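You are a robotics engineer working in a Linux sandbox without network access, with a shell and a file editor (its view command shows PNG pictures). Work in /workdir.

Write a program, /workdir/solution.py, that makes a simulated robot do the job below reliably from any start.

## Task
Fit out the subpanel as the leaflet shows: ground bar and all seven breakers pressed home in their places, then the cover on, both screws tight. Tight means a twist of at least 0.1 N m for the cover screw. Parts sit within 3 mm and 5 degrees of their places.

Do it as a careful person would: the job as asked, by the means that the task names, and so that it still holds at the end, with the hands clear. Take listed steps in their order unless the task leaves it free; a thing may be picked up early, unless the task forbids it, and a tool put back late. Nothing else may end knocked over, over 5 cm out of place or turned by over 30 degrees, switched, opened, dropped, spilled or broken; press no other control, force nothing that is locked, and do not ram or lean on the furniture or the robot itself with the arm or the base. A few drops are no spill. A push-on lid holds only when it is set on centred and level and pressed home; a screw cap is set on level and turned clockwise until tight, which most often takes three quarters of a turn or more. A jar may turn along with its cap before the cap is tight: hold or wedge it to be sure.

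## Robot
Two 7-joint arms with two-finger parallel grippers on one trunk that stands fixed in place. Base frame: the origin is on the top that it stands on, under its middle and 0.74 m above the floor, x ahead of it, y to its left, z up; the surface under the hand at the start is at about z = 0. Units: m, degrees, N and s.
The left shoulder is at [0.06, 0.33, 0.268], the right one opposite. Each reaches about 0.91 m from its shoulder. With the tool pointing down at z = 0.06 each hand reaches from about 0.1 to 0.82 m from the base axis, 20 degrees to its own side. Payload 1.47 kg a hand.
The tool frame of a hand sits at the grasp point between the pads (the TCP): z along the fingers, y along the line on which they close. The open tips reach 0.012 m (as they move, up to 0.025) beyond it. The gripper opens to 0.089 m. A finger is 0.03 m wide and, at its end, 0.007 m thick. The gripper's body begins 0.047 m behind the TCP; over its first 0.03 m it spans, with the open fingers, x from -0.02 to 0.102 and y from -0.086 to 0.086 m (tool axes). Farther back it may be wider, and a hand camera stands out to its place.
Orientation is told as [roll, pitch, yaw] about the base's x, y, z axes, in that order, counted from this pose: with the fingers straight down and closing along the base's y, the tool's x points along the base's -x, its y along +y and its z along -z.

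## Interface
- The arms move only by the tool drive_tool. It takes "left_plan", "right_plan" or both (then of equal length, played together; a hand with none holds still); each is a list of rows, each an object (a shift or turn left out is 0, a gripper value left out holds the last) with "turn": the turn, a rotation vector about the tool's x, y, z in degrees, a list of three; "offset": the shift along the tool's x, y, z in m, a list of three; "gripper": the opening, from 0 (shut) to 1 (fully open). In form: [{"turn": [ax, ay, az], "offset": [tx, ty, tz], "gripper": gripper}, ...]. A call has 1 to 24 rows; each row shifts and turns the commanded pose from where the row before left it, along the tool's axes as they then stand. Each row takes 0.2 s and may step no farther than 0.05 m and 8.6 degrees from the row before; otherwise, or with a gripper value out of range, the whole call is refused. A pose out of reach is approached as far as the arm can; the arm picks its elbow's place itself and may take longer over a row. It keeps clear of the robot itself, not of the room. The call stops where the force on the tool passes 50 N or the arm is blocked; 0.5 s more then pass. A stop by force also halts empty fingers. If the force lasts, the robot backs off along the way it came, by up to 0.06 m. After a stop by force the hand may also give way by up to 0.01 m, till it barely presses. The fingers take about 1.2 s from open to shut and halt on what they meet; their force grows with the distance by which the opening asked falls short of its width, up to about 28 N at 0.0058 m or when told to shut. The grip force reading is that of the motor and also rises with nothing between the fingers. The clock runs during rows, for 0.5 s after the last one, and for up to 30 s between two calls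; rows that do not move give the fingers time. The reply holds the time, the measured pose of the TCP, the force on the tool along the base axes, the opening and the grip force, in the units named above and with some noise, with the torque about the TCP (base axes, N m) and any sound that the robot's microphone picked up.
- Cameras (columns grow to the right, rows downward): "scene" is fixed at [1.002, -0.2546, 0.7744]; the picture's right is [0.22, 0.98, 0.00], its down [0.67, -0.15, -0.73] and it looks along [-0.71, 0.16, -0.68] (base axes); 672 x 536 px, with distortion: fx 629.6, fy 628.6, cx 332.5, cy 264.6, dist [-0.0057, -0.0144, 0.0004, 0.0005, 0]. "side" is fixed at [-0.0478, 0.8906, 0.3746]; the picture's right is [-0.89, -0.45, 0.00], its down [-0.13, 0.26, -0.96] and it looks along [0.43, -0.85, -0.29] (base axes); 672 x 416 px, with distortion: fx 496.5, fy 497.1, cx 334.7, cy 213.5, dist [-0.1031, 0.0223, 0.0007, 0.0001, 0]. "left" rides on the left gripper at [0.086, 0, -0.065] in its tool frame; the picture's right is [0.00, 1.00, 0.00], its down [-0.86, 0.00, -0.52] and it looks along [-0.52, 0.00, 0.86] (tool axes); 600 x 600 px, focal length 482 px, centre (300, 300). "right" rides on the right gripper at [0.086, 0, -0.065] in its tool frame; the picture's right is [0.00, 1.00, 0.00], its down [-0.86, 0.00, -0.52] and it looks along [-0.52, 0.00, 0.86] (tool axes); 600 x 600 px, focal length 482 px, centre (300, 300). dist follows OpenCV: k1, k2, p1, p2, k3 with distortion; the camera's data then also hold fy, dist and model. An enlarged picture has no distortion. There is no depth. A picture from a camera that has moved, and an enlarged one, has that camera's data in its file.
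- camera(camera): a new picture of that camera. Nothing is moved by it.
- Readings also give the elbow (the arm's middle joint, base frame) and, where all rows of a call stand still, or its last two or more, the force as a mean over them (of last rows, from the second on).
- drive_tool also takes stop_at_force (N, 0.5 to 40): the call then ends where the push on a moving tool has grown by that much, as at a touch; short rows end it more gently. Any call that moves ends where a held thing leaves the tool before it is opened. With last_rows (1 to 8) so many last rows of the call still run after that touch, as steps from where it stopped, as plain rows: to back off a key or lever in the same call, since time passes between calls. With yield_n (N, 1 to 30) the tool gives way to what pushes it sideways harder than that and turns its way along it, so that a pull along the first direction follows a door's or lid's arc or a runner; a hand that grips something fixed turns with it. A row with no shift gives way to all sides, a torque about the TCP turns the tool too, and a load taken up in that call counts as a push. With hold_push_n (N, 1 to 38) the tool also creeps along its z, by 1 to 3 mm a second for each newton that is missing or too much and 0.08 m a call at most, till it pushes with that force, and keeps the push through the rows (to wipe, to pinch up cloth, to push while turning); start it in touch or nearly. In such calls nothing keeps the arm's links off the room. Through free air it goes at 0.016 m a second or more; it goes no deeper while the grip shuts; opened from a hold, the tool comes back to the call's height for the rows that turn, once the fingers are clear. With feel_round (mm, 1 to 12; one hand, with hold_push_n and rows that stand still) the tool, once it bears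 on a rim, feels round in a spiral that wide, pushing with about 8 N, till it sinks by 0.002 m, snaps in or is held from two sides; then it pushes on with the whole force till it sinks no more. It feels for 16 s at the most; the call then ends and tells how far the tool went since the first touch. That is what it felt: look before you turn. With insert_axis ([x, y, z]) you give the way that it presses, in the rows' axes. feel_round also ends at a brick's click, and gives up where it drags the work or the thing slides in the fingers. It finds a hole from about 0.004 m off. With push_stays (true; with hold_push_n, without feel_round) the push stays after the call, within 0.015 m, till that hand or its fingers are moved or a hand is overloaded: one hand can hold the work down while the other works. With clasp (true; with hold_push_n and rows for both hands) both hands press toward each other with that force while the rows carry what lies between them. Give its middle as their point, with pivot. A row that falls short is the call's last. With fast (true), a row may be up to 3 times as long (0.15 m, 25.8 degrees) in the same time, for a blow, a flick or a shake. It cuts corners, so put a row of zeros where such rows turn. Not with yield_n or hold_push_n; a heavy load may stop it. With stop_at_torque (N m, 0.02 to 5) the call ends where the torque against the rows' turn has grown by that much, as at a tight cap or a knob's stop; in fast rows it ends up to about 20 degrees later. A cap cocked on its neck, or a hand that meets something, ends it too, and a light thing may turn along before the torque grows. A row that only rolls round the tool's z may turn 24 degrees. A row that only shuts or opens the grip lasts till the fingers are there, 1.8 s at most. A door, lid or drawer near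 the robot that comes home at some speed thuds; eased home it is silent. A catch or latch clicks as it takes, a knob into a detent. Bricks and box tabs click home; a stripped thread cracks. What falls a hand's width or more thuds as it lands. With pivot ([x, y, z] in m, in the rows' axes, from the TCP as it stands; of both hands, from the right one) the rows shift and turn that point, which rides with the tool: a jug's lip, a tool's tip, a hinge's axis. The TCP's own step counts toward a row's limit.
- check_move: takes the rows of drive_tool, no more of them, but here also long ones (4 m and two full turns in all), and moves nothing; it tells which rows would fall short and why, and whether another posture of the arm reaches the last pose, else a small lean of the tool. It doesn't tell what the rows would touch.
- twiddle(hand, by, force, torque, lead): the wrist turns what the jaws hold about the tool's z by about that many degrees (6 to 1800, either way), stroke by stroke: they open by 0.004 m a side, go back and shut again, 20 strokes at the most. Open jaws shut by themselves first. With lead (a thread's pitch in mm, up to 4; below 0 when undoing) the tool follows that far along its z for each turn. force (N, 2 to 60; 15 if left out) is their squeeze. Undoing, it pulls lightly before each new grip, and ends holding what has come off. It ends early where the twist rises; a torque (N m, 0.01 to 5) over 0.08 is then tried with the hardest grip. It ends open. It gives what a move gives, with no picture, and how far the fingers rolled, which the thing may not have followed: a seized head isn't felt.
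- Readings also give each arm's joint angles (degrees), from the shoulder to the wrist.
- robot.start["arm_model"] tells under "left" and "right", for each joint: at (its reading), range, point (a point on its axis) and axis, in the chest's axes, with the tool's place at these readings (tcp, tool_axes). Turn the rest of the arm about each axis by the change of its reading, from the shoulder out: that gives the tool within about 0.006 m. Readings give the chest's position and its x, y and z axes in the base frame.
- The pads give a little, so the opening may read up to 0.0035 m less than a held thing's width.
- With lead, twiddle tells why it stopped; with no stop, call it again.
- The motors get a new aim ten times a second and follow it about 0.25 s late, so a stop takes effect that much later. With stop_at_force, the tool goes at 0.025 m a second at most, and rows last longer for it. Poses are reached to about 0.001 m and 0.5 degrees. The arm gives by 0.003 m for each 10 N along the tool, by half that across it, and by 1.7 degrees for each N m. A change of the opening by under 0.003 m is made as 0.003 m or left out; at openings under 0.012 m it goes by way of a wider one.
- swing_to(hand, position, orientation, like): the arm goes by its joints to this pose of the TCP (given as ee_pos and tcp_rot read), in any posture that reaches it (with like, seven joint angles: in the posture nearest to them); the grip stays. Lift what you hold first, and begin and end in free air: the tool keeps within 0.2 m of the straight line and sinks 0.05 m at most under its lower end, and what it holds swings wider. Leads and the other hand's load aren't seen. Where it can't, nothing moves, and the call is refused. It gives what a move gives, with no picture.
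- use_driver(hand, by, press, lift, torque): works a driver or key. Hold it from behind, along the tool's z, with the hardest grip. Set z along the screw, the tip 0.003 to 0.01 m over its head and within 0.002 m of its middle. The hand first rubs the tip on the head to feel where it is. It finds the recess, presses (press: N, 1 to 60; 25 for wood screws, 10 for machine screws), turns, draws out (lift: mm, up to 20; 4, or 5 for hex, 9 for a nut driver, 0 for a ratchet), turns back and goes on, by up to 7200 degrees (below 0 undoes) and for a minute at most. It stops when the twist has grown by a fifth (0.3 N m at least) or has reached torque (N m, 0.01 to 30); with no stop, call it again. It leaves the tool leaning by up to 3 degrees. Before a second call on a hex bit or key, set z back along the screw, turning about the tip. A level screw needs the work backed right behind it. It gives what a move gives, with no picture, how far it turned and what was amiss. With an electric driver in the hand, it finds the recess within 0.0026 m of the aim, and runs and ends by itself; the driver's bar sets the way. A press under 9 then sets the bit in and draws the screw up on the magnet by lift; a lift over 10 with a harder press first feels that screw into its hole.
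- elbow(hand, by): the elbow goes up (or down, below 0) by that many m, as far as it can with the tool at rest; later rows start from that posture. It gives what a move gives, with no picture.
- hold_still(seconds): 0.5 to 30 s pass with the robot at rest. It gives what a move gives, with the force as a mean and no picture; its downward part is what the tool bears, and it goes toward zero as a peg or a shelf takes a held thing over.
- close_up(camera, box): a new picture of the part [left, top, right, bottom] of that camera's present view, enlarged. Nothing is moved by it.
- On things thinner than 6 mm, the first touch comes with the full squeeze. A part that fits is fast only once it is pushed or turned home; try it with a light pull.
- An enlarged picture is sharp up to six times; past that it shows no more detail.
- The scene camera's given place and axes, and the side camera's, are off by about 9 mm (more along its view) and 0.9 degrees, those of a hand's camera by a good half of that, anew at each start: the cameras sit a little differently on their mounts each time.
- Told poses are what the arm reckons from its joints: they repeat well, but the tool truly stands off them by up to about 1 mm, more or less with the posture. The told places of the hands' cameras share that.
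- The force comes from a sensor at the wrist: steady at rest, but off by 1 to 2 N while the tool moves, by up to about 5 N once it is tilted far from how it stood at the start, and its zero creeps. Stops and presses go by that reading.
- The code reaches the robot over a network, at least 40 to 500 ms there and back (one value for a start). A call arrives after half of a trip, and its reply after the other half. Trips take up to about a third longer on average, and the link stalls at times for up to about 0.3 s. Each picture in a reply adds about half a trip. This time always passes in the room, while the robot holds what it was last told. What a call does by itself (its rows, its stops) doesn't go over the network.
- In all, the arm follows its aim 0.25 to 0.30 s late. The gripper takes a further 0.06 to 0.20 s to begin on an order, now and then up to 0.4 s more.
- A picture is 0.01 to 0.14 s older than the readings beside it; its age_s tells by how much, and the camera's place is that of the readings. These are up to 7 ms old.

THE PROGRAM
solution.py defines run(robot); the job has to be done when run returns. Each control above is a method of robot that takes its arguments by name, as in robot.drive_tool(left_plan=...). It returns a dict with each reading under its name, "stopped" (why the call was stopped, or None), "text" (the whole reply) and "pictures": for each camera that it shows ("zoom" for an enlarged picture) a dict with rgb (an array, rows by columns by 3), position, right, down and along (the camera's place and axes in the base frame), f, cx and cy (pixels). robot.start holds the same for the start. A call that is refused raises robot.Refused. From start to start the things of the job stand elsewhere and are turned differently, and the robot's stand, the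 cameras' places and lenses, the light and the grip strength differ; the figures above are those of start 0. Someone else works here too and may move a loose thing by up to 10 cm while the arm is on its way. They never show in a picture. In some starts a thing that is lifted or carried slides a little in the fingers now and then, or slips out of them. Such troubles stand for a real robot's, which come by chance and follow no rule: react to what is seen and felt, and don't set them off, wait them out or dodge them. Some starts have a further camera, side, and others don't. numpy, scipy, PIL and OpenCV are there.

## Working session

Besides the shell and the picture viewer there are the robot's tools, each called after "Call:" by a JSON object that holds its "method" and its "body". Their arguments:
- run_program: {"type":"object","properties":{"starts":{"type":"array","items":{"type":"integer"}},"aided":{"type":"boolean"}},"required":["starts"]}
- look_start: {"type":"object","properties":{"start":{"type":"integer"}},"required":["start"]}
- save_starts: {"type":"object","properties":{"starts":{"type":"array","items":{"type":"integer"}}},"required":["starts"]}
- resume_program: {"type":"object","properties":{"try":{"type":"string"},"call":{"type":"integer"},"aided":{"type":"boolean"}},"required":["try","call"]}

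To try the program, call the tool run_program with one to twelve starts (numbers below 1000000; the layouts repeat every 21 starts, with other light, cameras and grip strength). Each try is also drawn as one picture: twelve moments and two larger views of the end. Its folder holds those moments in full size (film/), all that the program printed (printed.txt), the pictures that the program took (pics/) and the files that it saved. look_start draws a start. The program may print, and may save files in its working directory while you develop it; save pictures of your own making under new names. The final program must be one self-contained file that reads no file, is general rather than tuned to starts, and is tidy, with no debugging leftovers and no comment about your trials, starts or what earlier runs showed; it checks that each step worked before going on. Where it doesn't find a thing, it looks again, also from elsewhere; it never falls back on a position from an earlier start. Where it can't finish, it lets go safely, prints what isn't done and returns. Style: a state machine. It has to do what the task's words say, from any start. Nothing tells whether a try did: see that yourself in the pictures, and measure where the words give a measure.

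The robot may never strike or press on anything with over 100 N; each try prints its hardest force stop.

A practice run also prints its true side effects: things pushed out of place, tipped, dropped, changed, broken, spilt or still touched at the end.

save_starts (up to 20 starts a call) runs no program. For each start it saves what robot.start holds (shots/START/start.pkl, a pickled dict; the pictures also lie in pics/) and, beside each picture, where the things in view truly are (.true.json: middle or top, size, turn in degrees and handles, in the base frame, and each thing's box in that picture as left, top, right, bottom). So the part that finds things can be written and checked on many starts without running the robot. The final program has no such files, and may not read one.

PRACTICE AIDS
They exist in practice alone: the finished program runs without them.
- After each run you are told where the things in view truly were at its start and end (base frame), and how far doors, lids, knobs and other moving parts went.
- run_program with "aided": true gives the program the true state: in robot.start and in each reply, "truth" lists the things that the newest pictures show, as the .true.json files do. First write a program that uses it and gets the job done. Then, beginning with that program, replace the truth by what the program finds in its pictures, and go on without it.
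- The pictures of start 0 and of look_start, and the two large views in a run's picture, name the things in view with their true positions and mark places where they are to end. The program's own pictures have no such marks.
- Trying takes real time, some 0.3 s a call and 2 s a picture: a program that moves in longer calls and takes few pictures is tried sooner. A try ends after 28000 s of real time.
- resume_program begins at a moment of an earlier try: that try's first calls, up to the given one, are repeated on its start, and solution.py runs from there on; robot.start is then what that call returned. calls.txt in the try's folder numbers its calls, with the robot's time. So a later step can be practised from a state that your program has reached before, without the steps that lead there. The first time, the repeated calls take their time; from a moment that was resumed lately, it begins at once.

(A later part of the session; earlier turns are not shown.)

```bash
cd /workdir; ls dev dev/src; wc -l dev/src/*.py
```

```text
dev:
__pycache__
a1.py
a2.py
a3.py
a4.py
a5.py
a6.py
a7.py
a8.py
a9.py
b1.py
b2.py
b3.py
b4.py
ba.py
base.py
build.sh
c1.py
cases.pkl
cr.py
d1.py
d2.py
d3.py
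d4.py
d5.py
d6.py
data.py
dims.py
dr.pkl
e1.py
e10.py
e11.py
e12.py
e13.py
e14.py
e15.py
e16.py
e17.py
e18.py
e19.py
e2.py
e20.py
e21.py
e22.py
e23.py
e3.py
e4.py
e5.py
e6.py
e7.py
e8.py
e9.py
ed.py
exp.py
fake.py
g1.py
g2.py
g3.py
g4.py
guard.pkl
guard_rows.pkl
h1.py
h2.py
h3.py
lg.sh
lib.py
mont.py
mv.py
rows.pkl
s1.py
s2.py
s3.py
s4.py
s5.py
s6.py
s7.py
s8.py
s9.py
sd.py
show.py
snap.py
src
src_bak_ctx10
src_bak_ctx7
src_bak_run029
src_bak_run039
src_bak_run041
src_bak_run044
st.py
state3.pkl
t_bar_cover.py
t_collect.py
t_finger.py
t_reach.py
t_screw_hand.py
t_track.py
tp.pkl
trace.py
tri.py
tv.py
v1.py
v10.py
v11.py
v2.py
v3.py
v4.py
v5.py
v6.py
v7.py
v8.py
v9.py
w1.py
w10.py
w11.py
w2.py
w3.py
w4.py
w5.py
w6.py
w7.py
w8.py
w9.py
x1.py
x2.py
x3.py
xs.py
y1.py
y2.py
y3.py
y4.py
y5.py
y6.py
y7.py
z1.py
z10.py
z2.py
z3.out
z3.pkl
z3.py
z4.py
z5.py
z6.py
z7.py
z8.py
z9.py

dev/src:
10_geometry.py
20_shapes.py
30_arm.py
40_shot.py
41_thing.py
42_search.py
43_hunt.py
45_world.py
48_grasps.py
50_hand.py
55_mover.py
56_worker.py
58_plans.py
59_survey.py
60_job.py
   157 dev/src/10_geometry.py
   316 dev/src/20_shapes.py
   117 dev/src/30_arm.py
   220 dev/src/40_shot.py
    32 dev/src/41_thing.py
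   209 dev/src/42_search.py
   270 dev/src/43_hunt.py
    79 dev/src/45_world.py
   179 dev/src/48_grasps.py
   118 dev/src/50_hand.py
   190 dev/src/55_mover.py
   148 dev/src/56_worker.py
   155 dev/src/58_plans.py
    82 dev/src/59_survey.py
   661 dev/src/60_job.py
  2933 total
```

```bash
cd /workdir/dev/src; cat 48_grasps.py 58_plans.py
```

```text
# ------------------------------------------------------------------------------------------------
# The ways to hold each part
# ------------------------------------------------------------------------------------------------

class Grasp(NamedTuple):
    G: np.ndarray           # the tool's pose in the thing's frame
    width: float
    cost: float = 0.0
    play: float = 0.014     # by how much the fingers open beyond the width
    slack: float = 0.004    # by how much a good hold may differ from the width

    @property
    def opening(self):
        return min(self.width + self.play, OPEN)


def pinches(closing, width, centre, approaches, depths, cost=0.0, aside=0.0):
    """Grasps across an axis, in mm and degrees, with the camera on either side.

    The `approaches` are turns about that axis, counted from straight down (from y, if it is z).
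    The tips end `depths` past the centre and `aside` from it. A shallower hold costs more.
    """
    y, first = np.eye(3)["xyz".index(closing)], np.array((0, 1, 0) if closing == "z" else (0, 0, -1))
    grasps = []
    for angle, depth in itertools.product(approaches, depths):
        z = turn(closing, angle)[:3, :3] @ first
        x = np.cross(y, z)
        G = pose(np.array([x, y, z]).T, (np.array(centre) + depth * z + aside * x) * MM - tip_reach(width * MM) * z)
        grasps += [Grasp(G @ turn("z", way), width * MM, cost + 0.3 * depths.index(depth)) for way in (0, 180)]
    return grasps


def breaker_grasps(shape):
    """Final: by the ends of the cap, tips on the shoulders and clear of the slot before."""
    thickness = np.ptp(shape.bounds[:, 1]) / MM
    final = pinches("x", 40, (0, -3.5, 45.2), [0], [0])
    sideways = [angle + lean for angle in (90, 270) for lean in (0, -15, 15, -30, 30, -45, 45)]
    upright = [angle + lean for angle in (0, 180) for lean in (0, -15, 15, -30, 30)]
    others = (pinches("x", 74, (0, 0, 23), [0, 180] + sideways, [2, -3, -thickness / 4 - 2])
              + pinches("y", thickness, (0, 0, 23), range(0, 360, 30), [0, -10])
              + pinches("z", 59.8, (14, 0, 29.9), [0, 180], [2, -3], 1.0)
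              + [grasp for x in (-37, 37) for grasp in pinches("z", 45, (x, 0, 22.5), upright, [2, -3], 2.0)])
    return final, others


LEANS = ((0, 5), (15, 6), (30, 2.5), (44, 0))       # degrees, and by how many mm the fingers then reach past the place


def low_pinches(lying, place, yaws, width, cost, slack=0.004, leans=LEANS):
    """Grasps for a tight spot: the lowest corners of the leaning fingers take a lying thing at `place` (mm)."""
    grasps = []
    for yaw, (lean, aside), way in itertools.product(yaws, leans, (0, 180)):
        T = (shift(place[0] * MM, place[1] * MM, 1.2 * MM) @ turn("z", yaw) @ shift(x=aside * MM) @ turn("y", lean)
             @ shift(x=-15 * MM, z=tip_reach(width * MM)) @ turn("z", way) @ DOWN)
        grasps.append(Grasp(inverse(lying) @ T, width * MM, cost, slack=slack))
    return grasps


def bar_grasps(shape):
    """Final: by its top alone, since the fingers are too thick to follow it down beside the panel's wall."""
    final = pinches("x", 12, (0, 0, 8.5), [0], [0])
    others = pinches("x", 12, (0, 0, 8), [90, 270], [-33], 1.0) + pinches("z", 16, (0, 0, 8), [0, 180], [-33], 1.0)
    for y in (0, -20, 20, -38, 38):
        others += pinches("x", 12, (0, y, 8), [0, 180], [6], abs(y) / 70)
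        others += pinches("z", 16, (0, y, 8), [90, 270], [4.3], abs(y) / 70)
    for (up, width), end in itertools.product((("+z", 12), ("-z", 12), ("+x", 16), ("-x", 16)), (-1, 1)):
        others += low_pinches(shape.resting(up), (0, 47 * end), [90 * end], width, 3.0)
    return final, others


def scoops(angles, leans, cost):
    """Grasps askew round the whole screw, which comes to lie between the fingers as it will. They only serve to move it."""
    grasps, lying = [], SHAPES["screw"].resting("+z")
    for askew in angles:
        width = max(24 * np.sin(np.radians(askew)) + 8.2 * np.cos(np.radians(askew)), 11)
        grasps += low_pinches(lying, (0, 0), (askew, -askew, 180 + askew, 180 - askew), width, cost, (width - 3) * MM, leans)
    return grasps


def screw_grasps(shape):
    """It is picked by the head with the shank standing out, taken by the shank, then by the head from behind.

    All three close the same way, since a head that is taken askew stays askew.
    """
    final = pinches("y", 10.5, (0, 0, 15), [0], [0])
    others = pinches("y", 5.2, (0, 0, 10), [180], [0])
    for lean in (0, 10, 20):
        others += pinches("y", 10.5, (0, 0, 22), [-81.3 - lean], [4.5, 3.6, 2.7], lean / 20, -10.5)
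    lying = shape.resting("+z")
    for place, yaws, width, cost in (((10, 0), (0, 180), 10.5, 1.0), ((-3, 0), (0, 180), 5.2, 1.5),
                                     ((0, 0), (90, 270), 24, 1.5), ((4, 0), (-25, 25, 155, 205), 18, 3.0)):
        others += low_pinches(lying, place, yaws, width, cost, max(width - 3, 3) * MM)
    return final, others + scoops((30, 45, 60, 75), ((0, 13), (8, 10)), 2.5)


def driver_grasps():
    """Final: from behind. Before that, across its handle; in a tight spot at a slant, or by its shaft.

    It slips out of a shallow hold, and a camera that sees it end on tells little of how it is held.
    """
    others = []
    for z, width, depths, cost in ((139, 32, (16, 9, 6, 3.5), 0), (176, 32, (16, 9, 6, 3.5), 0), (73, 6, (5, 2.5), 1), (55, 6, (5, 2.5), 2.5)):
        for depth, slant in itertools.product(depths, (0, -15, 15, -28, 28, -40, 40)):
            if depth > 9 and slant:
                continue
            for grasp in pinches("y", width, (0, 0, z), [slant - 86.4], [depth], cost + abs(slant) / 40 + 0.4 * max(9 - depth, 0)):
                x, _, along = (grasp.G @ CAMERA_MOUNT)[:3, 3] - (0, 0, 0.15)
                grasp = grasp._replace(cost=grasp.cost + 3 * (abs(x) < 0.47 * abs(along)))
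                others += [grasp._replace(G=turn("z", roll) @ grasp.G) for roll in (0, -5, 5, -10, 10, -16, 16, 180)]
    return pinches("y", 32, (0, 0, 161), [0], [0]), others


@functools.cache
def makeshift_grasps(kind):
    """For a part that has come to lie in a tight spot: any hold by a good bit of the pads, from any side."""
    if kind == "screw":
        return scoops((0, 10, 20, 30, 45, 60, 75, 85), ((0, 20), (4, 13), (4, 20), (8, 13), (8, 19), (13, 9), (13, 13), (20, 6)), 3.0)
    boxes, dice = SHAPES[kind].boxes, np.random.default_rng(0)
    zones = [(0, boxes[0]), (2, boxes[0])] if kind == "bar" else []      # closing axis, and the box that is pinched
    if kind in BREAKERS:
        zones = [(0, boxes[0]), (0, boxes[1]), (1, boxes[0]), (1, boxes[1]), (2, boxes[0]),
                 (2, boxes[1] * [(1, 1, 0), (1, 1, 1)])]
    pad = np.mgrid[-14:15:2, 0:1, -19:0:2].reshape(3, -1).T * MM
    grasps = []
    for axis, box in zones:
        width, rims = box[1, axis] - box[0, axis], box + [[-0.012], [0.012]]
        rims[:, axis] = box[:, axis].mean()
        for grasp in pinches("xyz"[axis], width / MM, (0, 0, 0), dice.uniform(0, 360, 7000 // len(zones)), [0]):
            G = shift(*dice.uniform(*rims)) @ grasp.G
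            touched = apply(G, pad + (0, 0, tip_reach(width)))
            touched = touched[((touched > box[0]) & (touched < box[1])).all(1)]
            if len(touched) >= 10:
                lever = np.linalg.norm(touched.mean(0) - boxes[0].mean(0))
                grasps.append(Grasp(G, width, 3 + 40 * lever + 30 / len(touched)))
    return grasps


DRAWN_BACK = np.array([shift(z=-z) for z in (0, 0.012, 0.025, 0.045)])


class Holds:
    """A part's grasps: the `final` ones in which it can be fitted, and the `others`."""

    def __init__(self, shape, final, others=(), depths=(-0.005, 0.004), skew=12):
        own = Solids([(np.eye(4), shape.boxes)])
        self.final, self.depths, self.skew = final, depths, skew
        self.others = [grasp for grasp in others
                       if own.gap_to_boxes(grasp.G @ DRAWN_BACK, hand_boxes(grasp.width + 2 * MM)).min() > 0]

    def is_final(self, grasp):
        """Whether this is a final grasp, even if it is deeper by as much as `depths` allow or turned by `skew`."""
        tips = shift(z=tip_reach(grasp.width))
        offsets = [inverse(final.G @ tips) @ grasp.G @ tips for final in self.final]
        return any(np.hypot(*T[:2, 3]) < 7 * MM and self.depths[0] < T[2, 3] < self.depths[1]
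                   and angle_between(T, np.eye(4)) < self.skew for T in offsets)


def beside(held, grasps, gap=3 * MM):
    """Those grasps that the other hand can take while one holds, and that let that one draw back."""
    staying = Solids([(held.G, hand_boxes(held.width))])
    leaving = Solids([(held.G @ back, hand_boxes(held.opening)) for back in DRAWN_BACK])
    free = []
    for (width, opening), alike in itertools.groupby(grasps, lambda grasp: (grasp.width, grasp.opening)):
        alike = list(alike)
        poses = np.array([grasp.G for grasp in alike])
        coming = staying.gap_to_boxes((poses[:, None] @ DRAWN_BACK).reshape(-1, 4, 4), hand_boxes(opening), 2 * gap)
        gaps = np.hstack([coming.reshape(len(alike), -1), leaving.gap_to_boxes(poses, hand_boxes(width), 2 * gap)])
        free += itertools.compress(alike, gaps.min(1) > gap)
    return free


HOLDS = {colour: Holds(SHAPES[colour], *breaker_grasps(SHAPES[colour]), (-0.009, 0.004)) for colour in BREAKERS}
HOLDS["bar"] = Holds(SHAPES["bar"], *bar_grasps(SHAPES["bar"]))
HOLDS["screw"] = Holds(SHAPES["screw"], *screw_grasps(SHAPES["screw"]))
HOLDS["driver"] = Holds(SHAPES["driver"], *driver_grasps(), (-0.01, 0.012), 6)
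HOLDS["cover"] = Holds(SHAPES["cover"], [grasp for lean in (0, -15, 15, -30, 30) for grasp in pinches(
    "x", 13.5, (45, 0, 7.5 + 13 * np.sin(np.radians(abs(lean)))), [lean], [0], abs(lean) / 15)], depths=(-0.009, 0.004))
# ------------------------------------------------------------------------------------------------
# Choosing how to pick a thing up, and where the hands meet to pass it on
# ------------------------------------------------------------------------------------------------

HOVER = 0.06        # how far from a grasp the hand stops for its last look
APPROACH = 0.085    # and how far above a seat
GUARD = 0.024       # nearer than this to an arm's base, the robot may refuse to go on


class Plan(NamedTuple):
    cost: float
    hand: Mover
    grasp: Grasp
    posture: np.ndarray
    seat: np.ndarray = None


def cheapest(plans, what):
    best = min(plans, key=lambda plan: plan.cost, default=None)
    if best is None or not np.isfinite(best.cost):
        raise Setback(f"there is no way to {what}")
    return best


def ways_to_seat(hand, step, grasps):
    """Plans that bring a part, held in one of these grasps, to its seat."""
    options = [(grasp, step.seat @ step.entry @ turn("z", yaw)) for grasp in grasps for yaw in step.yaws]
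    targets, room = np.array([hand.world.panel.T @ seat @ grasp.G for grasp, seat in options]), hand.room(floor=0)
    postures, strains = hand.postures(raised(targets, APPROACH), room, targets)
    if np.isinf(strains).all():
        postures, strains = hand.postures(raised(targets, APPROACH), room, targets, flipped=True)
    gaps = Solids([hand.world.panel.solid]).gap_to_boxes(targets, hand_boxes(grasps[0].width))[:, 2:].min(1)
    return [Plan(grasp.cost + strain, hand, grasp, q, seat)
            for (grasp, seat), strain, q, gap in zip(options, strains, postures, gaps) if np.isfinite(strain) and gap > 0]


class Handling:
    """For one step: the grasps in which each hand can fit the part, and those from which it can take one."""

    def __init__(self, step, hands, fitters):
        self.holds, self.finals, self.vices = step.holds or HOLDS[step.kind], {}, {}
        for hand in hands:
            plans = ways_to_seat(hand, step, self.holds.final) if hand in fitters else []
            best = {id(plan.grasp): plan for plan in sorted(plans, key=lambda plan: -plan.cost)}.values()
            self.finals[hand] = [plan.grasp._replace(cost=plan.cost) for plan in best]
            self.vices[hand] = [grasp for grasp in self.holds.others if beside(grasp, self.finals[hand])]

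    def onward(self, hand, grasp):
        """The grasps that the partner may take next, and the handovers that are then still to come."""
        finals = beside(grasp, self.finals[hand.partner])
        if finals:
            return finals, 0
        fitter = hand if self.finals[hand] else hand.partner
        return beside(grasp, self.vices[fitter]), 1 if fitter is hand else 2

    def effort(self, hand, grasp):
        """The cost of all that lies between this grasp and the seat."""
        for final in self.finals[hand]:
            if final.G is grasp.G:
                return final.cost
        grasps, more = self.onward(hand, grasp)
        return grasp.cost + (1.3 * (1 + more) + min(grasp.cost for grasp in grasps) + 0.5 * more if grasps else 8)


def above(T, height):
    """The tool's pose lifted as steeply as it can be with the fingers sliding along what they hold."""
    way = np.array((0, 0, 1)) - T[2, 1] * T[:3, 1]
    return shift(*height * way / np.linalg.norm(way)) @ T


def ways_to_pick(hand, thing, grasps, clutter, handling, flipped=False):
    """Plans for the best of these grasps that the hand can lower onto the thing."""
    room, litter, own = hand.room(floor=-0.05, without=thing), Solids([(np.eye(4), clutter)]), Solids([thing.solid])
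    bases, options = Solids(hand.world.bases), []
    for grasp in grasps:
        T = thing.T @ grasp.G
        lean = tilt_of(T @ DOWN)
        if lean > 50 or apply(T, corners_of(finger_boxes(grasp.width)[:4]))[..., 2].min() < 0.6 * MM:
            continue
        way_in = np.array([above(T, height) for height in (1.2 * MM, 0.01, HOVER / 2, HOVER)])
        for narrow in (0.007, 0.0):
            tried = grasp._replace(play=grasp.play - narrow)
            boxes = hand_boxes(tried.opening)
            gap = room.gap_to_boxes(way_in, boxes, 0.008).min()
            if gap < 1.5 * MM or own.gap_to_boxes(way_in, boxes, 1 * MM).min() < 0:
                break
            tight = 250 * (narrow + 0.008 - gap) + 5 * (litter.gap_to_boxes(T[None], boxes).min() < 1.5 * MM)
            guarded = 120 * (GUARD - bases.gap_to_boxes(way_in, boxes, GUARD).min())
            options.append((lean / 20 + tight + guarded, tried))
    options = sorted(options, key=lambda option: option[0] + option[1].cost)[:300]
    if not options:
        return []
    targets = np.array([thing.T @ grasp.G for _, grasp in options])
    postures, strains = hand.postures([above(T, HOVER) for T in targets], hand.room(floor=0), targets, flipped)
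    return [Plan(cost + strain + handling.effort(hand, grasp), hand, grasp, q)
            for (cost, grasp), strain, q in zip(options, strains, postures) if np.isfinite(strain)]


def plan_meeting(giver, taker, grasps):
    """The giver's posture and the taker's plan for passing the load on with one of these grasps."""
    world, dice, count = giver.world, giver.dice, 30000
    giver_room, taker_room = giver.room(), taker.room()
    choice = dice.integers(len(grasps), size=count)
    places = np.tile(np.eye(4), (count, 1, 1))
    places[:, :3, :3] = Rotation.random(count, dice).as_matrix()
    places[:, :3, 3] = dice.uniform((0.2, -0.3, 0.12), (0.45, 0.3, 0.3), (count, 3))
    gives, takes = places @ giver.grasp.G, places @ np.array([grasp.G for grasp in grasps])[choice]

    # Should the load slip, it had better fall a short way, and onto the bench beside the panel.
    aside = np.abs(apply(inverse(world.panel.T), places[:, :3, 3])[:, 1])
    cost = np.array([grasp.cost for grasp in grasps])[choice] + 5 * places[:, 2, 3] + 2 * ((aside < 0.19) | (aside > 0.42))
    rough = cost.copy()
    for hand, T in ((giver, gives), (taker, takes)):
        wrist = T[:, :3, 3] - 0.25 * T[:, :3, 2]
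        rough += 8 * np.linalg.norm(wrist - (0.33, 0.75 * hand.arm.shoulder[1], 0.36), axis=1)
    keep = np.argsort(rough)[:1000]
    gaps = np.minimum(giver.hand_gap(gives[keep], giver_room), taker.hand_gap(takes[keep], taker_room, OPEN))
    keep = keep[gaps > MARGIN / 2][:120]
    gives, takes, back = gives[keep], takes[keep], shift(z=-HOVER)
    giving, giver_strain = giver.postures(gives, giver_room, gives @ back)
    taking, taker_strain = taker.postures(takes @ back, taker_room, takes)
    cost = cost[keep] + giver_strain + taker_strain
    for k in np.argsort(cost)[:np.isfinite(cost).sum()]:
        closed_in = taker.arm.solve(takes[k:k + 1], taking[k:k + 1])[0]
        if min(taker.arm_gap(closed_in, Solids(giver.body(giving[k])))[0],
               giver.arm_gap(giving[k:k + 1], Solids(taker.body(closed_in[0])))[0]) > MARGIN / 2:
            return giving[k], Plan(cost[k], taker, grasps[choice[keep[k]]], taking[k])
    raise Setback("the hands find no place to meet")


def places_to_set_down(hand):
    """Poses of the tool, with postures above them, that lay the load down in the open; the best first."""
    world, shape, G = hand.world, hand.load.shape, hand.grasp.G
    upright = (turn("z", 180) @ DOWN @ inverse(G))
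    upright = shift(*-apply(upright, shape.middle)) @ upright
    upright = raised(upright, -min(apply(upright, corners_of(shape.boxes))[..., 2].min(),
                                   apply(upright @ G, corners_of(finger_boxes(hand.opening)))[..., 2].min()))
    lies = [T for T in (shape.resting(up) for up in shape.ups) if tilt_of(T @ G @ DOWN) < 55]
    lying = min(lies, key=lambda T: tilt_of(T @ G @ DOWN), default=upright)
    low, high = world.work_area()
    spots = np.mgrid[0.2:0.56:0.03, low[1] + 0.1:high[1] - 0.1:0.03, 0.03:0.04].reshape(3, -1).T
    room = hand.room(floor=-0.2)
    cost = 4 * np.linalg.norm(spots - hand.tool[:3, 3], axis=1) + 60 * np.maximum(0.09 + shape.radius - room.gap_to_points(spots), 0)
    places = []
    while len(places) < 6 and np.isfinite(cost.min()):
        spot = spots[cost.argmin()]
        cost[np.linalg.norm(spots - spot, axis=1) < 0.05] = np.inf
        targets = np.array([shift(*spot[:2]) @ turn("z", yaw) @ lying @ G for yaw in range(0, 360, 30)])
        postures, strains = hand.postures(raised(targets, HOVER + 0.02), room, targets)
        strains[hand.hand_gap(targets, room, hand.grasp.opening) < 0.01] = np.inf
        if np.isfinite(strains.min()):
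            places.append((targets[strains.argmin()], postures[strains.argmin()]))
    return places
```

```bash
cd /workdir/dev/src; sed -n 1,340p 60_job.py
```

```text
# ------------------------------------------------------------------------------------------------
# The job, as a state machine
# ------------------------------------------------------------------------------------------------

class Step(NamedTuple):
    kind: str
    goal: str
    action: str             # the state that does it, once the part is held above its seat
    seat: np.ndarray        # in the panel's frame
    clear: float = 0.018    # the height above the seat at which the part touches nothing yet
    yaws: tuple = (0,)      # the turns in which it fits
    entry: np.ndarray = np.eye(4)       # how it is offered to the seat, if not straight
    holds: Holds = None     # the grasps for this step, if not the part's usual ones


def slot(number):
    return shift(0, 0.098 - (number - 1) * SLOT_PITCH, 0.012)


PIN_HEIGHT, BAR_LEAN, SCREW_LENGTH = 0.008, 16, 0.02
ANY_YAW = tuple(range(0, 360, 45))
SCREWS = list(zip(("near", "far"), BOSSES))
STEPS = [Step("bar", "ground bar on its holder", "seat_bar", shift(-0.062, 0, 0.030), 0.01, (0, 180),
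              shift(z=PIN_HEIGHT) @ turn("y", BAR_LEAN)),
         Step("red", "red breaker in slots 1 and 2", "seat_breaker", slot(1.5)),
         *(Step(colour, f"{colour} breaker in slot {number}", "seat_breaker", slot(number))
           for number, colour in enumerate(("yellow", "yellow", "blue", "green", "yellow", "blue"), 3)),
         Step("cover", "cover on the box", "seat_cover", shift(z=RIM_HEIGHT), 0.03),
         *(Step("screw", f"{which} screw in its hole", "seat_screw", shift(*at, 0.04), 0.028, ANY_YAW) for which, at in SCREWS),
         *(Step("driver", f"{which} screw tight", "find_tip", shift(*at, 0.06), 0.022, ANY_YAW) for which, at in SCREWS)]

ASIDE = [(0, 0), (0, 0), (0.8, 0), (-0.8, 0), (0, 0.8), (0, -0.8), (1.6, 0), (-1.6, 0),
         (1, 1), (-1, -1), (1, -1), (-1, 1), (2.4, 0), (-2.4, 0)]      # mm along the tool's x and y
HOLES = np.c_[BOSSES, (0, 0)]
STROKE, TWIST = 290, 0.2        # degrees that the wrist turns at a time, and N m at which a screw is tight for sure
WHOLE_BENCH = np.array([(0.1, -0.75), (0.62, 0.75)])
CLOSE_LOOKS = {"cover": (0.38, None, 0.16), "screw": (0.2, 0.09, 0.03), "driver": (0.28, None, 0.16)}     # distance, span, reach
MOST_SETBACKS, MOST_SECONDS = 16, 6000      # in one step, and in all
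STANDING = spread(1.5, 1.5, 1, 0.15, 0.15, 0.3)


class Job:
    """Each state is a method that does one step, checks it and gives the next state.

    find_panel -> survey -> calibrate -> choose
    choose -> inspect or (search ->) examine -> pick -> regrip ... -> carry -> seat_... -> check -> choose
    With the screwdriver: ... carry -> find_tip -> wind_back -> stroke ... -> check_twist -> choose,
    and at last ... carry -> put_back -> check_driver -> choose -> finish

    regrip may lead to set_down, and a check to press_home, shift_cover or examine.
    A Setback in any state leads to recover, and too many of them within one step to give_up.
    """

    def __init__(self, robot):
        self.link = Link(robot)
        self.hands = [Worker(self.link, "left"), Worker(self.link, "right")]
        self.world = World([hand.arm.shoulder for hand in self.hands])
        for hand, partner in zip(self.hands, self.hands[::-1]):
            hand.world, hand.partner = self.world, partner
        self.fitters = []           # the hands that reach the panel
        self.steps = list(STEPS)
        self.resume = self.find_panel
        self.setbacks = self.handovers = self.touch_ups = 0
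        self.due = 0                # the count of snaps at which the present part is home
        self.overview = self.target = self.clutter = self.handling = self.seating = self.last_seen = None
        self.let_go_at = self.correction = None
        self.bore, self.heights = None, []      # the present screw's axis, and the tip's height on it after each stroke
        self.misfit = np.eye(4)     # how the present part sits off its seat
        self.missed, self.mistaken = [], []     # grasps that were tried, and places where a part was thought to lie

    def run(self):
        state = self.find_panel
        while state:
            if self.setbacks > MOST_SETBACKS or self.link.readings["time_s"] > MOST_SECONDS:
                state = self.give_up
            try:
                state = state()
            except Setback as setback:
                print(f"Setback: {setback}.")
                self.setbacks += 1
                state = self.recover

    @property
    def step(self):
        return self.steps[0]

    @property
    def holder(self):
        return next((hand for hand in self.hands if hand.load), None)

    def view(self, target, away, hands, **options):
        """Bring one of these hands' cameras to a view of the target, from farther off if need be."""
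        hand = view_of(hands, target, away, **options)
        if not hand:
            raise Setback("there is no place to look from")
        return hand

    # ---- Getting to know the bench

    def find_panel(self):
        world, shots, shape = self.world, [], SHAPES["panel"]
        blockers = Solids(world.blockers())
        for y in (0.2, -0.15, 0.0, 0.45, -0.45):
            hand = go_and_see([self.hands[y < 0]], (0.33 + 0.01 * (self.setbacks % 5), y, 0), 0.45)
            shots += [hand.look()] if hand else []
            for _, *middle, _ in match_outline(OUTLINES["panel"], shots, WHOLE_BENCH, blockers, 2) if hand else ():
                away = {hand: np.linalg.norm(middle - hand.arm.shoulder[:2]) for hand in self.hands}
                self.fitters = [hand for hand in self.hands if away[hand] < max(0.66, min(away.values()) + MM)]
                shot = self.view((*middle, 0), 0.42, self.fitters).look()
                for _, x, y, yaw in match_outline(OUTLINES["panel"], [shot], middle + np.array([[-0.06], [0.06]]), blockers, 1):
                    T, share = max((panel_as_seen(shape.resting("+z", x, y, yaw + way), shot, world.blockers())
                                    for way in (0, 180)), key=lambda found: found[1])
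                    if share > 0.75:
                        world.panel, self.resume = Thing("panel", shape.settled(T)), self.survey
                        return self.survey
        raise Setback("the panel is not in sight")

    def survey(self):
        world = self.world
        self.overview = self.overview or Survey(world, self.fitters, world.panel.middle + (0.15, 0, 0))
        behind = world.panel.middle[:2] + np.array([(0.09, -0.15), (0.32, 0.15)])
        while self.overview.extend():
            world.leaflet = None
            found = search("leaflet", self.overview.shots, behind, world.blockers())
            world.leaflet = found[0] if found else None
        if world.leaflet is None:
            self.overview = None
            raise Setback("the leaflet is not in sight")
        self.resume = self.calibrate
        return self.calibrate

    def calibrate(self):
        world, panels = self.world, []
        for hand in self.fitters:
            hand.mount = CAMERA_MOUNT.copy()
            shots = views_of_panel(hand)
            T, share = world.panel.T, 0.0
            for _ in range(3):
                if len(shots) >= 3 and share < 0.9:
                    T, share = calibrate(hand, T, shots, world.blockers(without=world.panel))
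            if share < 0.8:
                raise Setback(f"the {hand.name} camera could not be set by the panel")
            panels.append(T)
        world.panel.T = between(panels[0], panels[-1], 0.5)
        for kind in ("cover", *BREAKERS, "bar", "block", "screw"):
            self.take_stock(kind, self.overview.shots, world.work_area())
        self.resume = self.choose
        return self.choose

    def missing(self, kind):
        wanted = 1 if kind in ("block", "driver") else sum(step.kind == kind for step in self.steps)
        return wanted - len(self.world.all_of(kind))

    def take_stock(self, kind, shots, area):
        """Add the things of this kind that the pictures show, as far as some are missing."""
        if self.missing(kind) > 0:
            self.world.loose += search(kind, shots, area, self.world.blockers() + self.mistaken, self.missing(kind))

    def confirm(self, thing, shot):
        """Whether the picture shows the thing about as it lay. If so, its pose is brought up to date."""
        others = self.world.blockers(without=thing)
        T, share = best_fit(thing.shape, thing.shape.lookalikes(thing.T), [shot], others)
        if share < LEAST_SHARE.get(thing.kind, 0.6):
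            return False
        thing.T = T
        thing.settle([shot], others)
        return True

    def look_about(self, shot):
        """Bring what is known of the target's surroundings up to date."""
        world, near = self.world, self.target.middle
        neighbours = [thing for thing in world.loose if thing is not self.target and thing.kind not in ("screw", "block")
                      and np.linalg.norm(thing.middle - near) < 0.14]
        gone = [thing for thing in neighbours if world.share_in_view(thing, shot) > 0.7 and not self.confirm(thing, shot)]
        world.loose = [thing for thing in world.loose if thing not in gone]
        for thing in gone:
            self.take_stock(thing.kind, [shot], thing.middle[:2] + [[-0.14], [0.14]])
        self.clutter = clutter_near(near, shot, world.blockers())

    # ---- Getting hold of a part

    def choose(self):
        """Take a part that has just been lost, or one that lies in the way, or else the handiest."""
        if not self.steps:
            return self.finish
        kind = self.step.kind
        things = self.world.all_of(kind)
        self.handling = Handling(self.step, self.hands, self.fitters)
        if self.holder:
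            return self.regrip
        if not things or (self.missing(kind) > 0 and self.last_seen is not None):
            return self.search
        things = [thing for thing in things if self.world.over_panel(thing.middle)] or things
        self.target = min(things, key=lambda thing: min((plan.cost for plan in self.pick_plans(thing, [])), default=np.inf))
        return self.examine if self.setbacks or kind == "screw" else self.inspect

    def pick_plans(self, thing, clutter, thorough=False):
        """The ways to pick the thing up; those like one that has failed come last.

        Where the usual ones are all awkward, a `thorough` search adds a flipped wrist and makeshift grasps.
        """
        holds, plans = self.handling.holds, []
        for makeshift, flipped, good_enough in ((False, False, 6), (False, True, 9), (True, False, 14), (True, True, 0)):
            grasps = makeshift_grasps(thing.kind) if makeshift else holds.final + holds.others
            for hand in self.fitters:
                for plan in ways_to_pick(hand, thing, grasps, clutter, self.handling, flipped):
                    T = thing.T @ plan.grasp.G
                    failures = sum(distance(T, tried) < 0.012 and angle_between(T, tried) < 12 for tried in self.missed)
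                    plans.append(plan._replace(cost=plan.cost + 1.5 * failures ** 2 + flipped))
            if not thorough or any(plan.cost < good_enough for plan in plans):
                break
        return plans

    def search(self):
        """Look over the bench piece by piece, beginning where the part was last seen."""
        world, kind = self.world, self.step.kind
        if kind == "driver" and self.last_seen is None:
            self.last_seen = orange_spot(self.overview.shots, world.work_area(), Solids(world.blockers()))
        places, self.last_seen = world.patches(self.last_seen), None
        for place in places:
            shots = views_round(self.fitters, place, 0.45 if kind == "cover" else 0.33)
            thing = world.hunt(kind, shots, place, PATCH, more=self.mistaken).find() if shots else None
            found = [thing] if thing else search(kind, shots, place[:2] + [[-PATCH], [PATCH]],
                                                 world.blockers() + self.mistaken) if shots else []
            if found:
                self.target = found[0]
                world.loose.append(self.target)
                return self.examine
        self.mistaken = []
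        raise Setback(f"no {NAMES.get(kind, kind)} is in sight")

    def inspect(self):
        """One close look at a part that lies on the bench."""
        shot = self.view(self.target.middle, 0.36 if self.target.kind == "cover" else 0.23, self.fitters).look()
        if not self.confirm(self.target, shot):
            return self.examine
        self.look_about(shot)
        return self.pick

    def examine(self):
        """Close looks from several sides at a part that is small, or that may lie in any way."""
        thing, world = self.target, self.world
        away, span, reach = CLOSE_LOOKS.get(thing.kind, (0.23, None, 0.1))
        shots = views_round(self.fitters, thing.middle, away, span)
        found = world.hunt(thing.kind, shots, thing.middle, reach, without=thing).find() if shots else None
        if not found:
            world.loose.remove(thing)
            self.last_seen = thing.middle
            self.mistaken.append(thing.solid)
            raise Setback(f"the {thing.name} is not where it was seen")
        thing.T, thing.trust = found.T, found.trust
        if self.step.action == "put_back" and self.is_back(thing):
            return self.tick_off
        state = thing.kind in ("bar", *BREAKERS) and self.verdict(world.panel.T @ self.step.seat, 0.014, 8)
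        if state:
            world.loose.remove(thing)
            return state
        self.look_about(shots[-1].hand.look())
        return self.pick

    def pick(self):
        thing, world = self.target, self.world
        _, hand, grasp, posture, _ = cheapest(self.pick_plans(thing, self.clutter, True), f"pick up the {thing.name}")
        self.missed.append(thing.T @ grasp.G)
        hand.grip(grasp.opening)
        hand.travel(posture)
        shot = hand.look_at(thing)
        if thing.kind == "screw":
            hidden = world.share_in_view(thing, shot) < 0.6
            T = thing.T if hidden else world.hunt(thing.kind, [shot], thing.middle, 0.02, without=thing).polish(thing.T, FLAT)
        else:
            T, share = fit(thing.shape, thing.T, [shot], others=world.blockers(without=thing))
            T = T if share > 0.45 else None
        if T is None or distance(T, thing.T) > 5 * MM or angle_between(T, thing.T) > 8:
            raise Setback(f"the {thing.name} does not lie as it did")
        thing.T = T
        hand.close_in(above(T @ grasp.G, HOVER), T @ grasp.G)
        hand.close_on(thing, grasp)
        world.loose.remove(thing)
        if thing.kind == "driver" and self.steps[-1].action != "put_back":
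            holds = Holds(thing.shape, [grasp], self.handling.holds.others)
            self.steps.append(Step("driver", "screwdriver back in its place", "put_back", inverse(world.panel.T) @ T, holds=holds))
        self.last_seen, self.handovers, self.touch_ups, self.due = thing.middle, 0, 0, self.link.snaps + 1
        hand.way_out = raised(hand.tool, HOVER + 0.02)
        hand.back_out()
        return self.regrip

    def regrip(self):
        """Pass the part from hand to hand until it is held as it has to be fitted."""
        giver, taker = self.holder, self.holder.partner
        thing = giver.load
        if thing.kind != self.step.kind:
            return self.set_down
        if giver in self.fitters:
            if not giver.measure_grasp():
                return self.set_down
            if self.handling.holds.is_final(giver.grasp) and ways_to_seat(giver, self.step, [giver.grasp]):
                return self.carry
        grasps, _ = self.handling.onward(giver, giver.grasp)
        if not grasps or self.handovers > 6:
            return self.set_down
        self.handovers += 1
        posture, plan = plan_meeting(giver, taker, grasps)
        grasp, planned = plan.grasp, giver.grasp.G
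        taker.grip(grasp.opening)
        giver.travel(posture)
        taker.travel(plan.posture, meeting=True)
        if not [viewer for viewer in (giver, taker) if viewer in self.fitters and giver.measure_grasp(viewer)]:
            return self.set_down
        if angle_between(planned, giver.grasp.G) > 15 or not beside(giver.grasp, [grasp], 1 * MM):
            return self.regrip
        taker.close_in(giver.held @ grasp.G @ shift(z=-HOVER), giver.held @ grasp.G)
        taker.close_on(thing, grasp)
        taker.way_out, giver.way_out = None, giver.tool @ shift(z=-HOVER)
        giver.let_go()
        return self.regrip

    def set_down(self):
        """Lay the load down in the open, where it can be picked up in a better way."""
        hand = self.holder
        thing = hand.load
        for target, posture in places_to_set_down(hand)[:6]:
            hand.travel(posture)
            place = apply(target @ inverse(hand.grasp.G), thing.shape.middle)
            litter = clutter_near(place, hand.look(), self.world.blockers() + [(hand.held, thing.shape.boxes)])
            if Solids([(np.eye(4), litter)]).gap_to_points(place) > thing.shape.radius + 0.025:
                hand.way_out = raised(target, HOVER + 0.02)
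                hand.feel(raised(target, 4 * MM))
                hand.feel(raised(target, -1 * MM), 2.0, 1 * MM)
                self.world.loose.append(hand.let_go())
                thing.T, self.last_seen = thing.shape.settled(thing.T), place
                self.resume, self.setbacks = self.choose, self.setbacks + 1
                return self.choose
        raise Setback(f"there is no room to set the {thing.name} down")

    # ---- Fitting a part

    def panel_in(self, shots, thing):
        """The panel's pose as these pictures show it. Errors of arm and camera are then the same for the thing."""
        panel = self.world.panel
```

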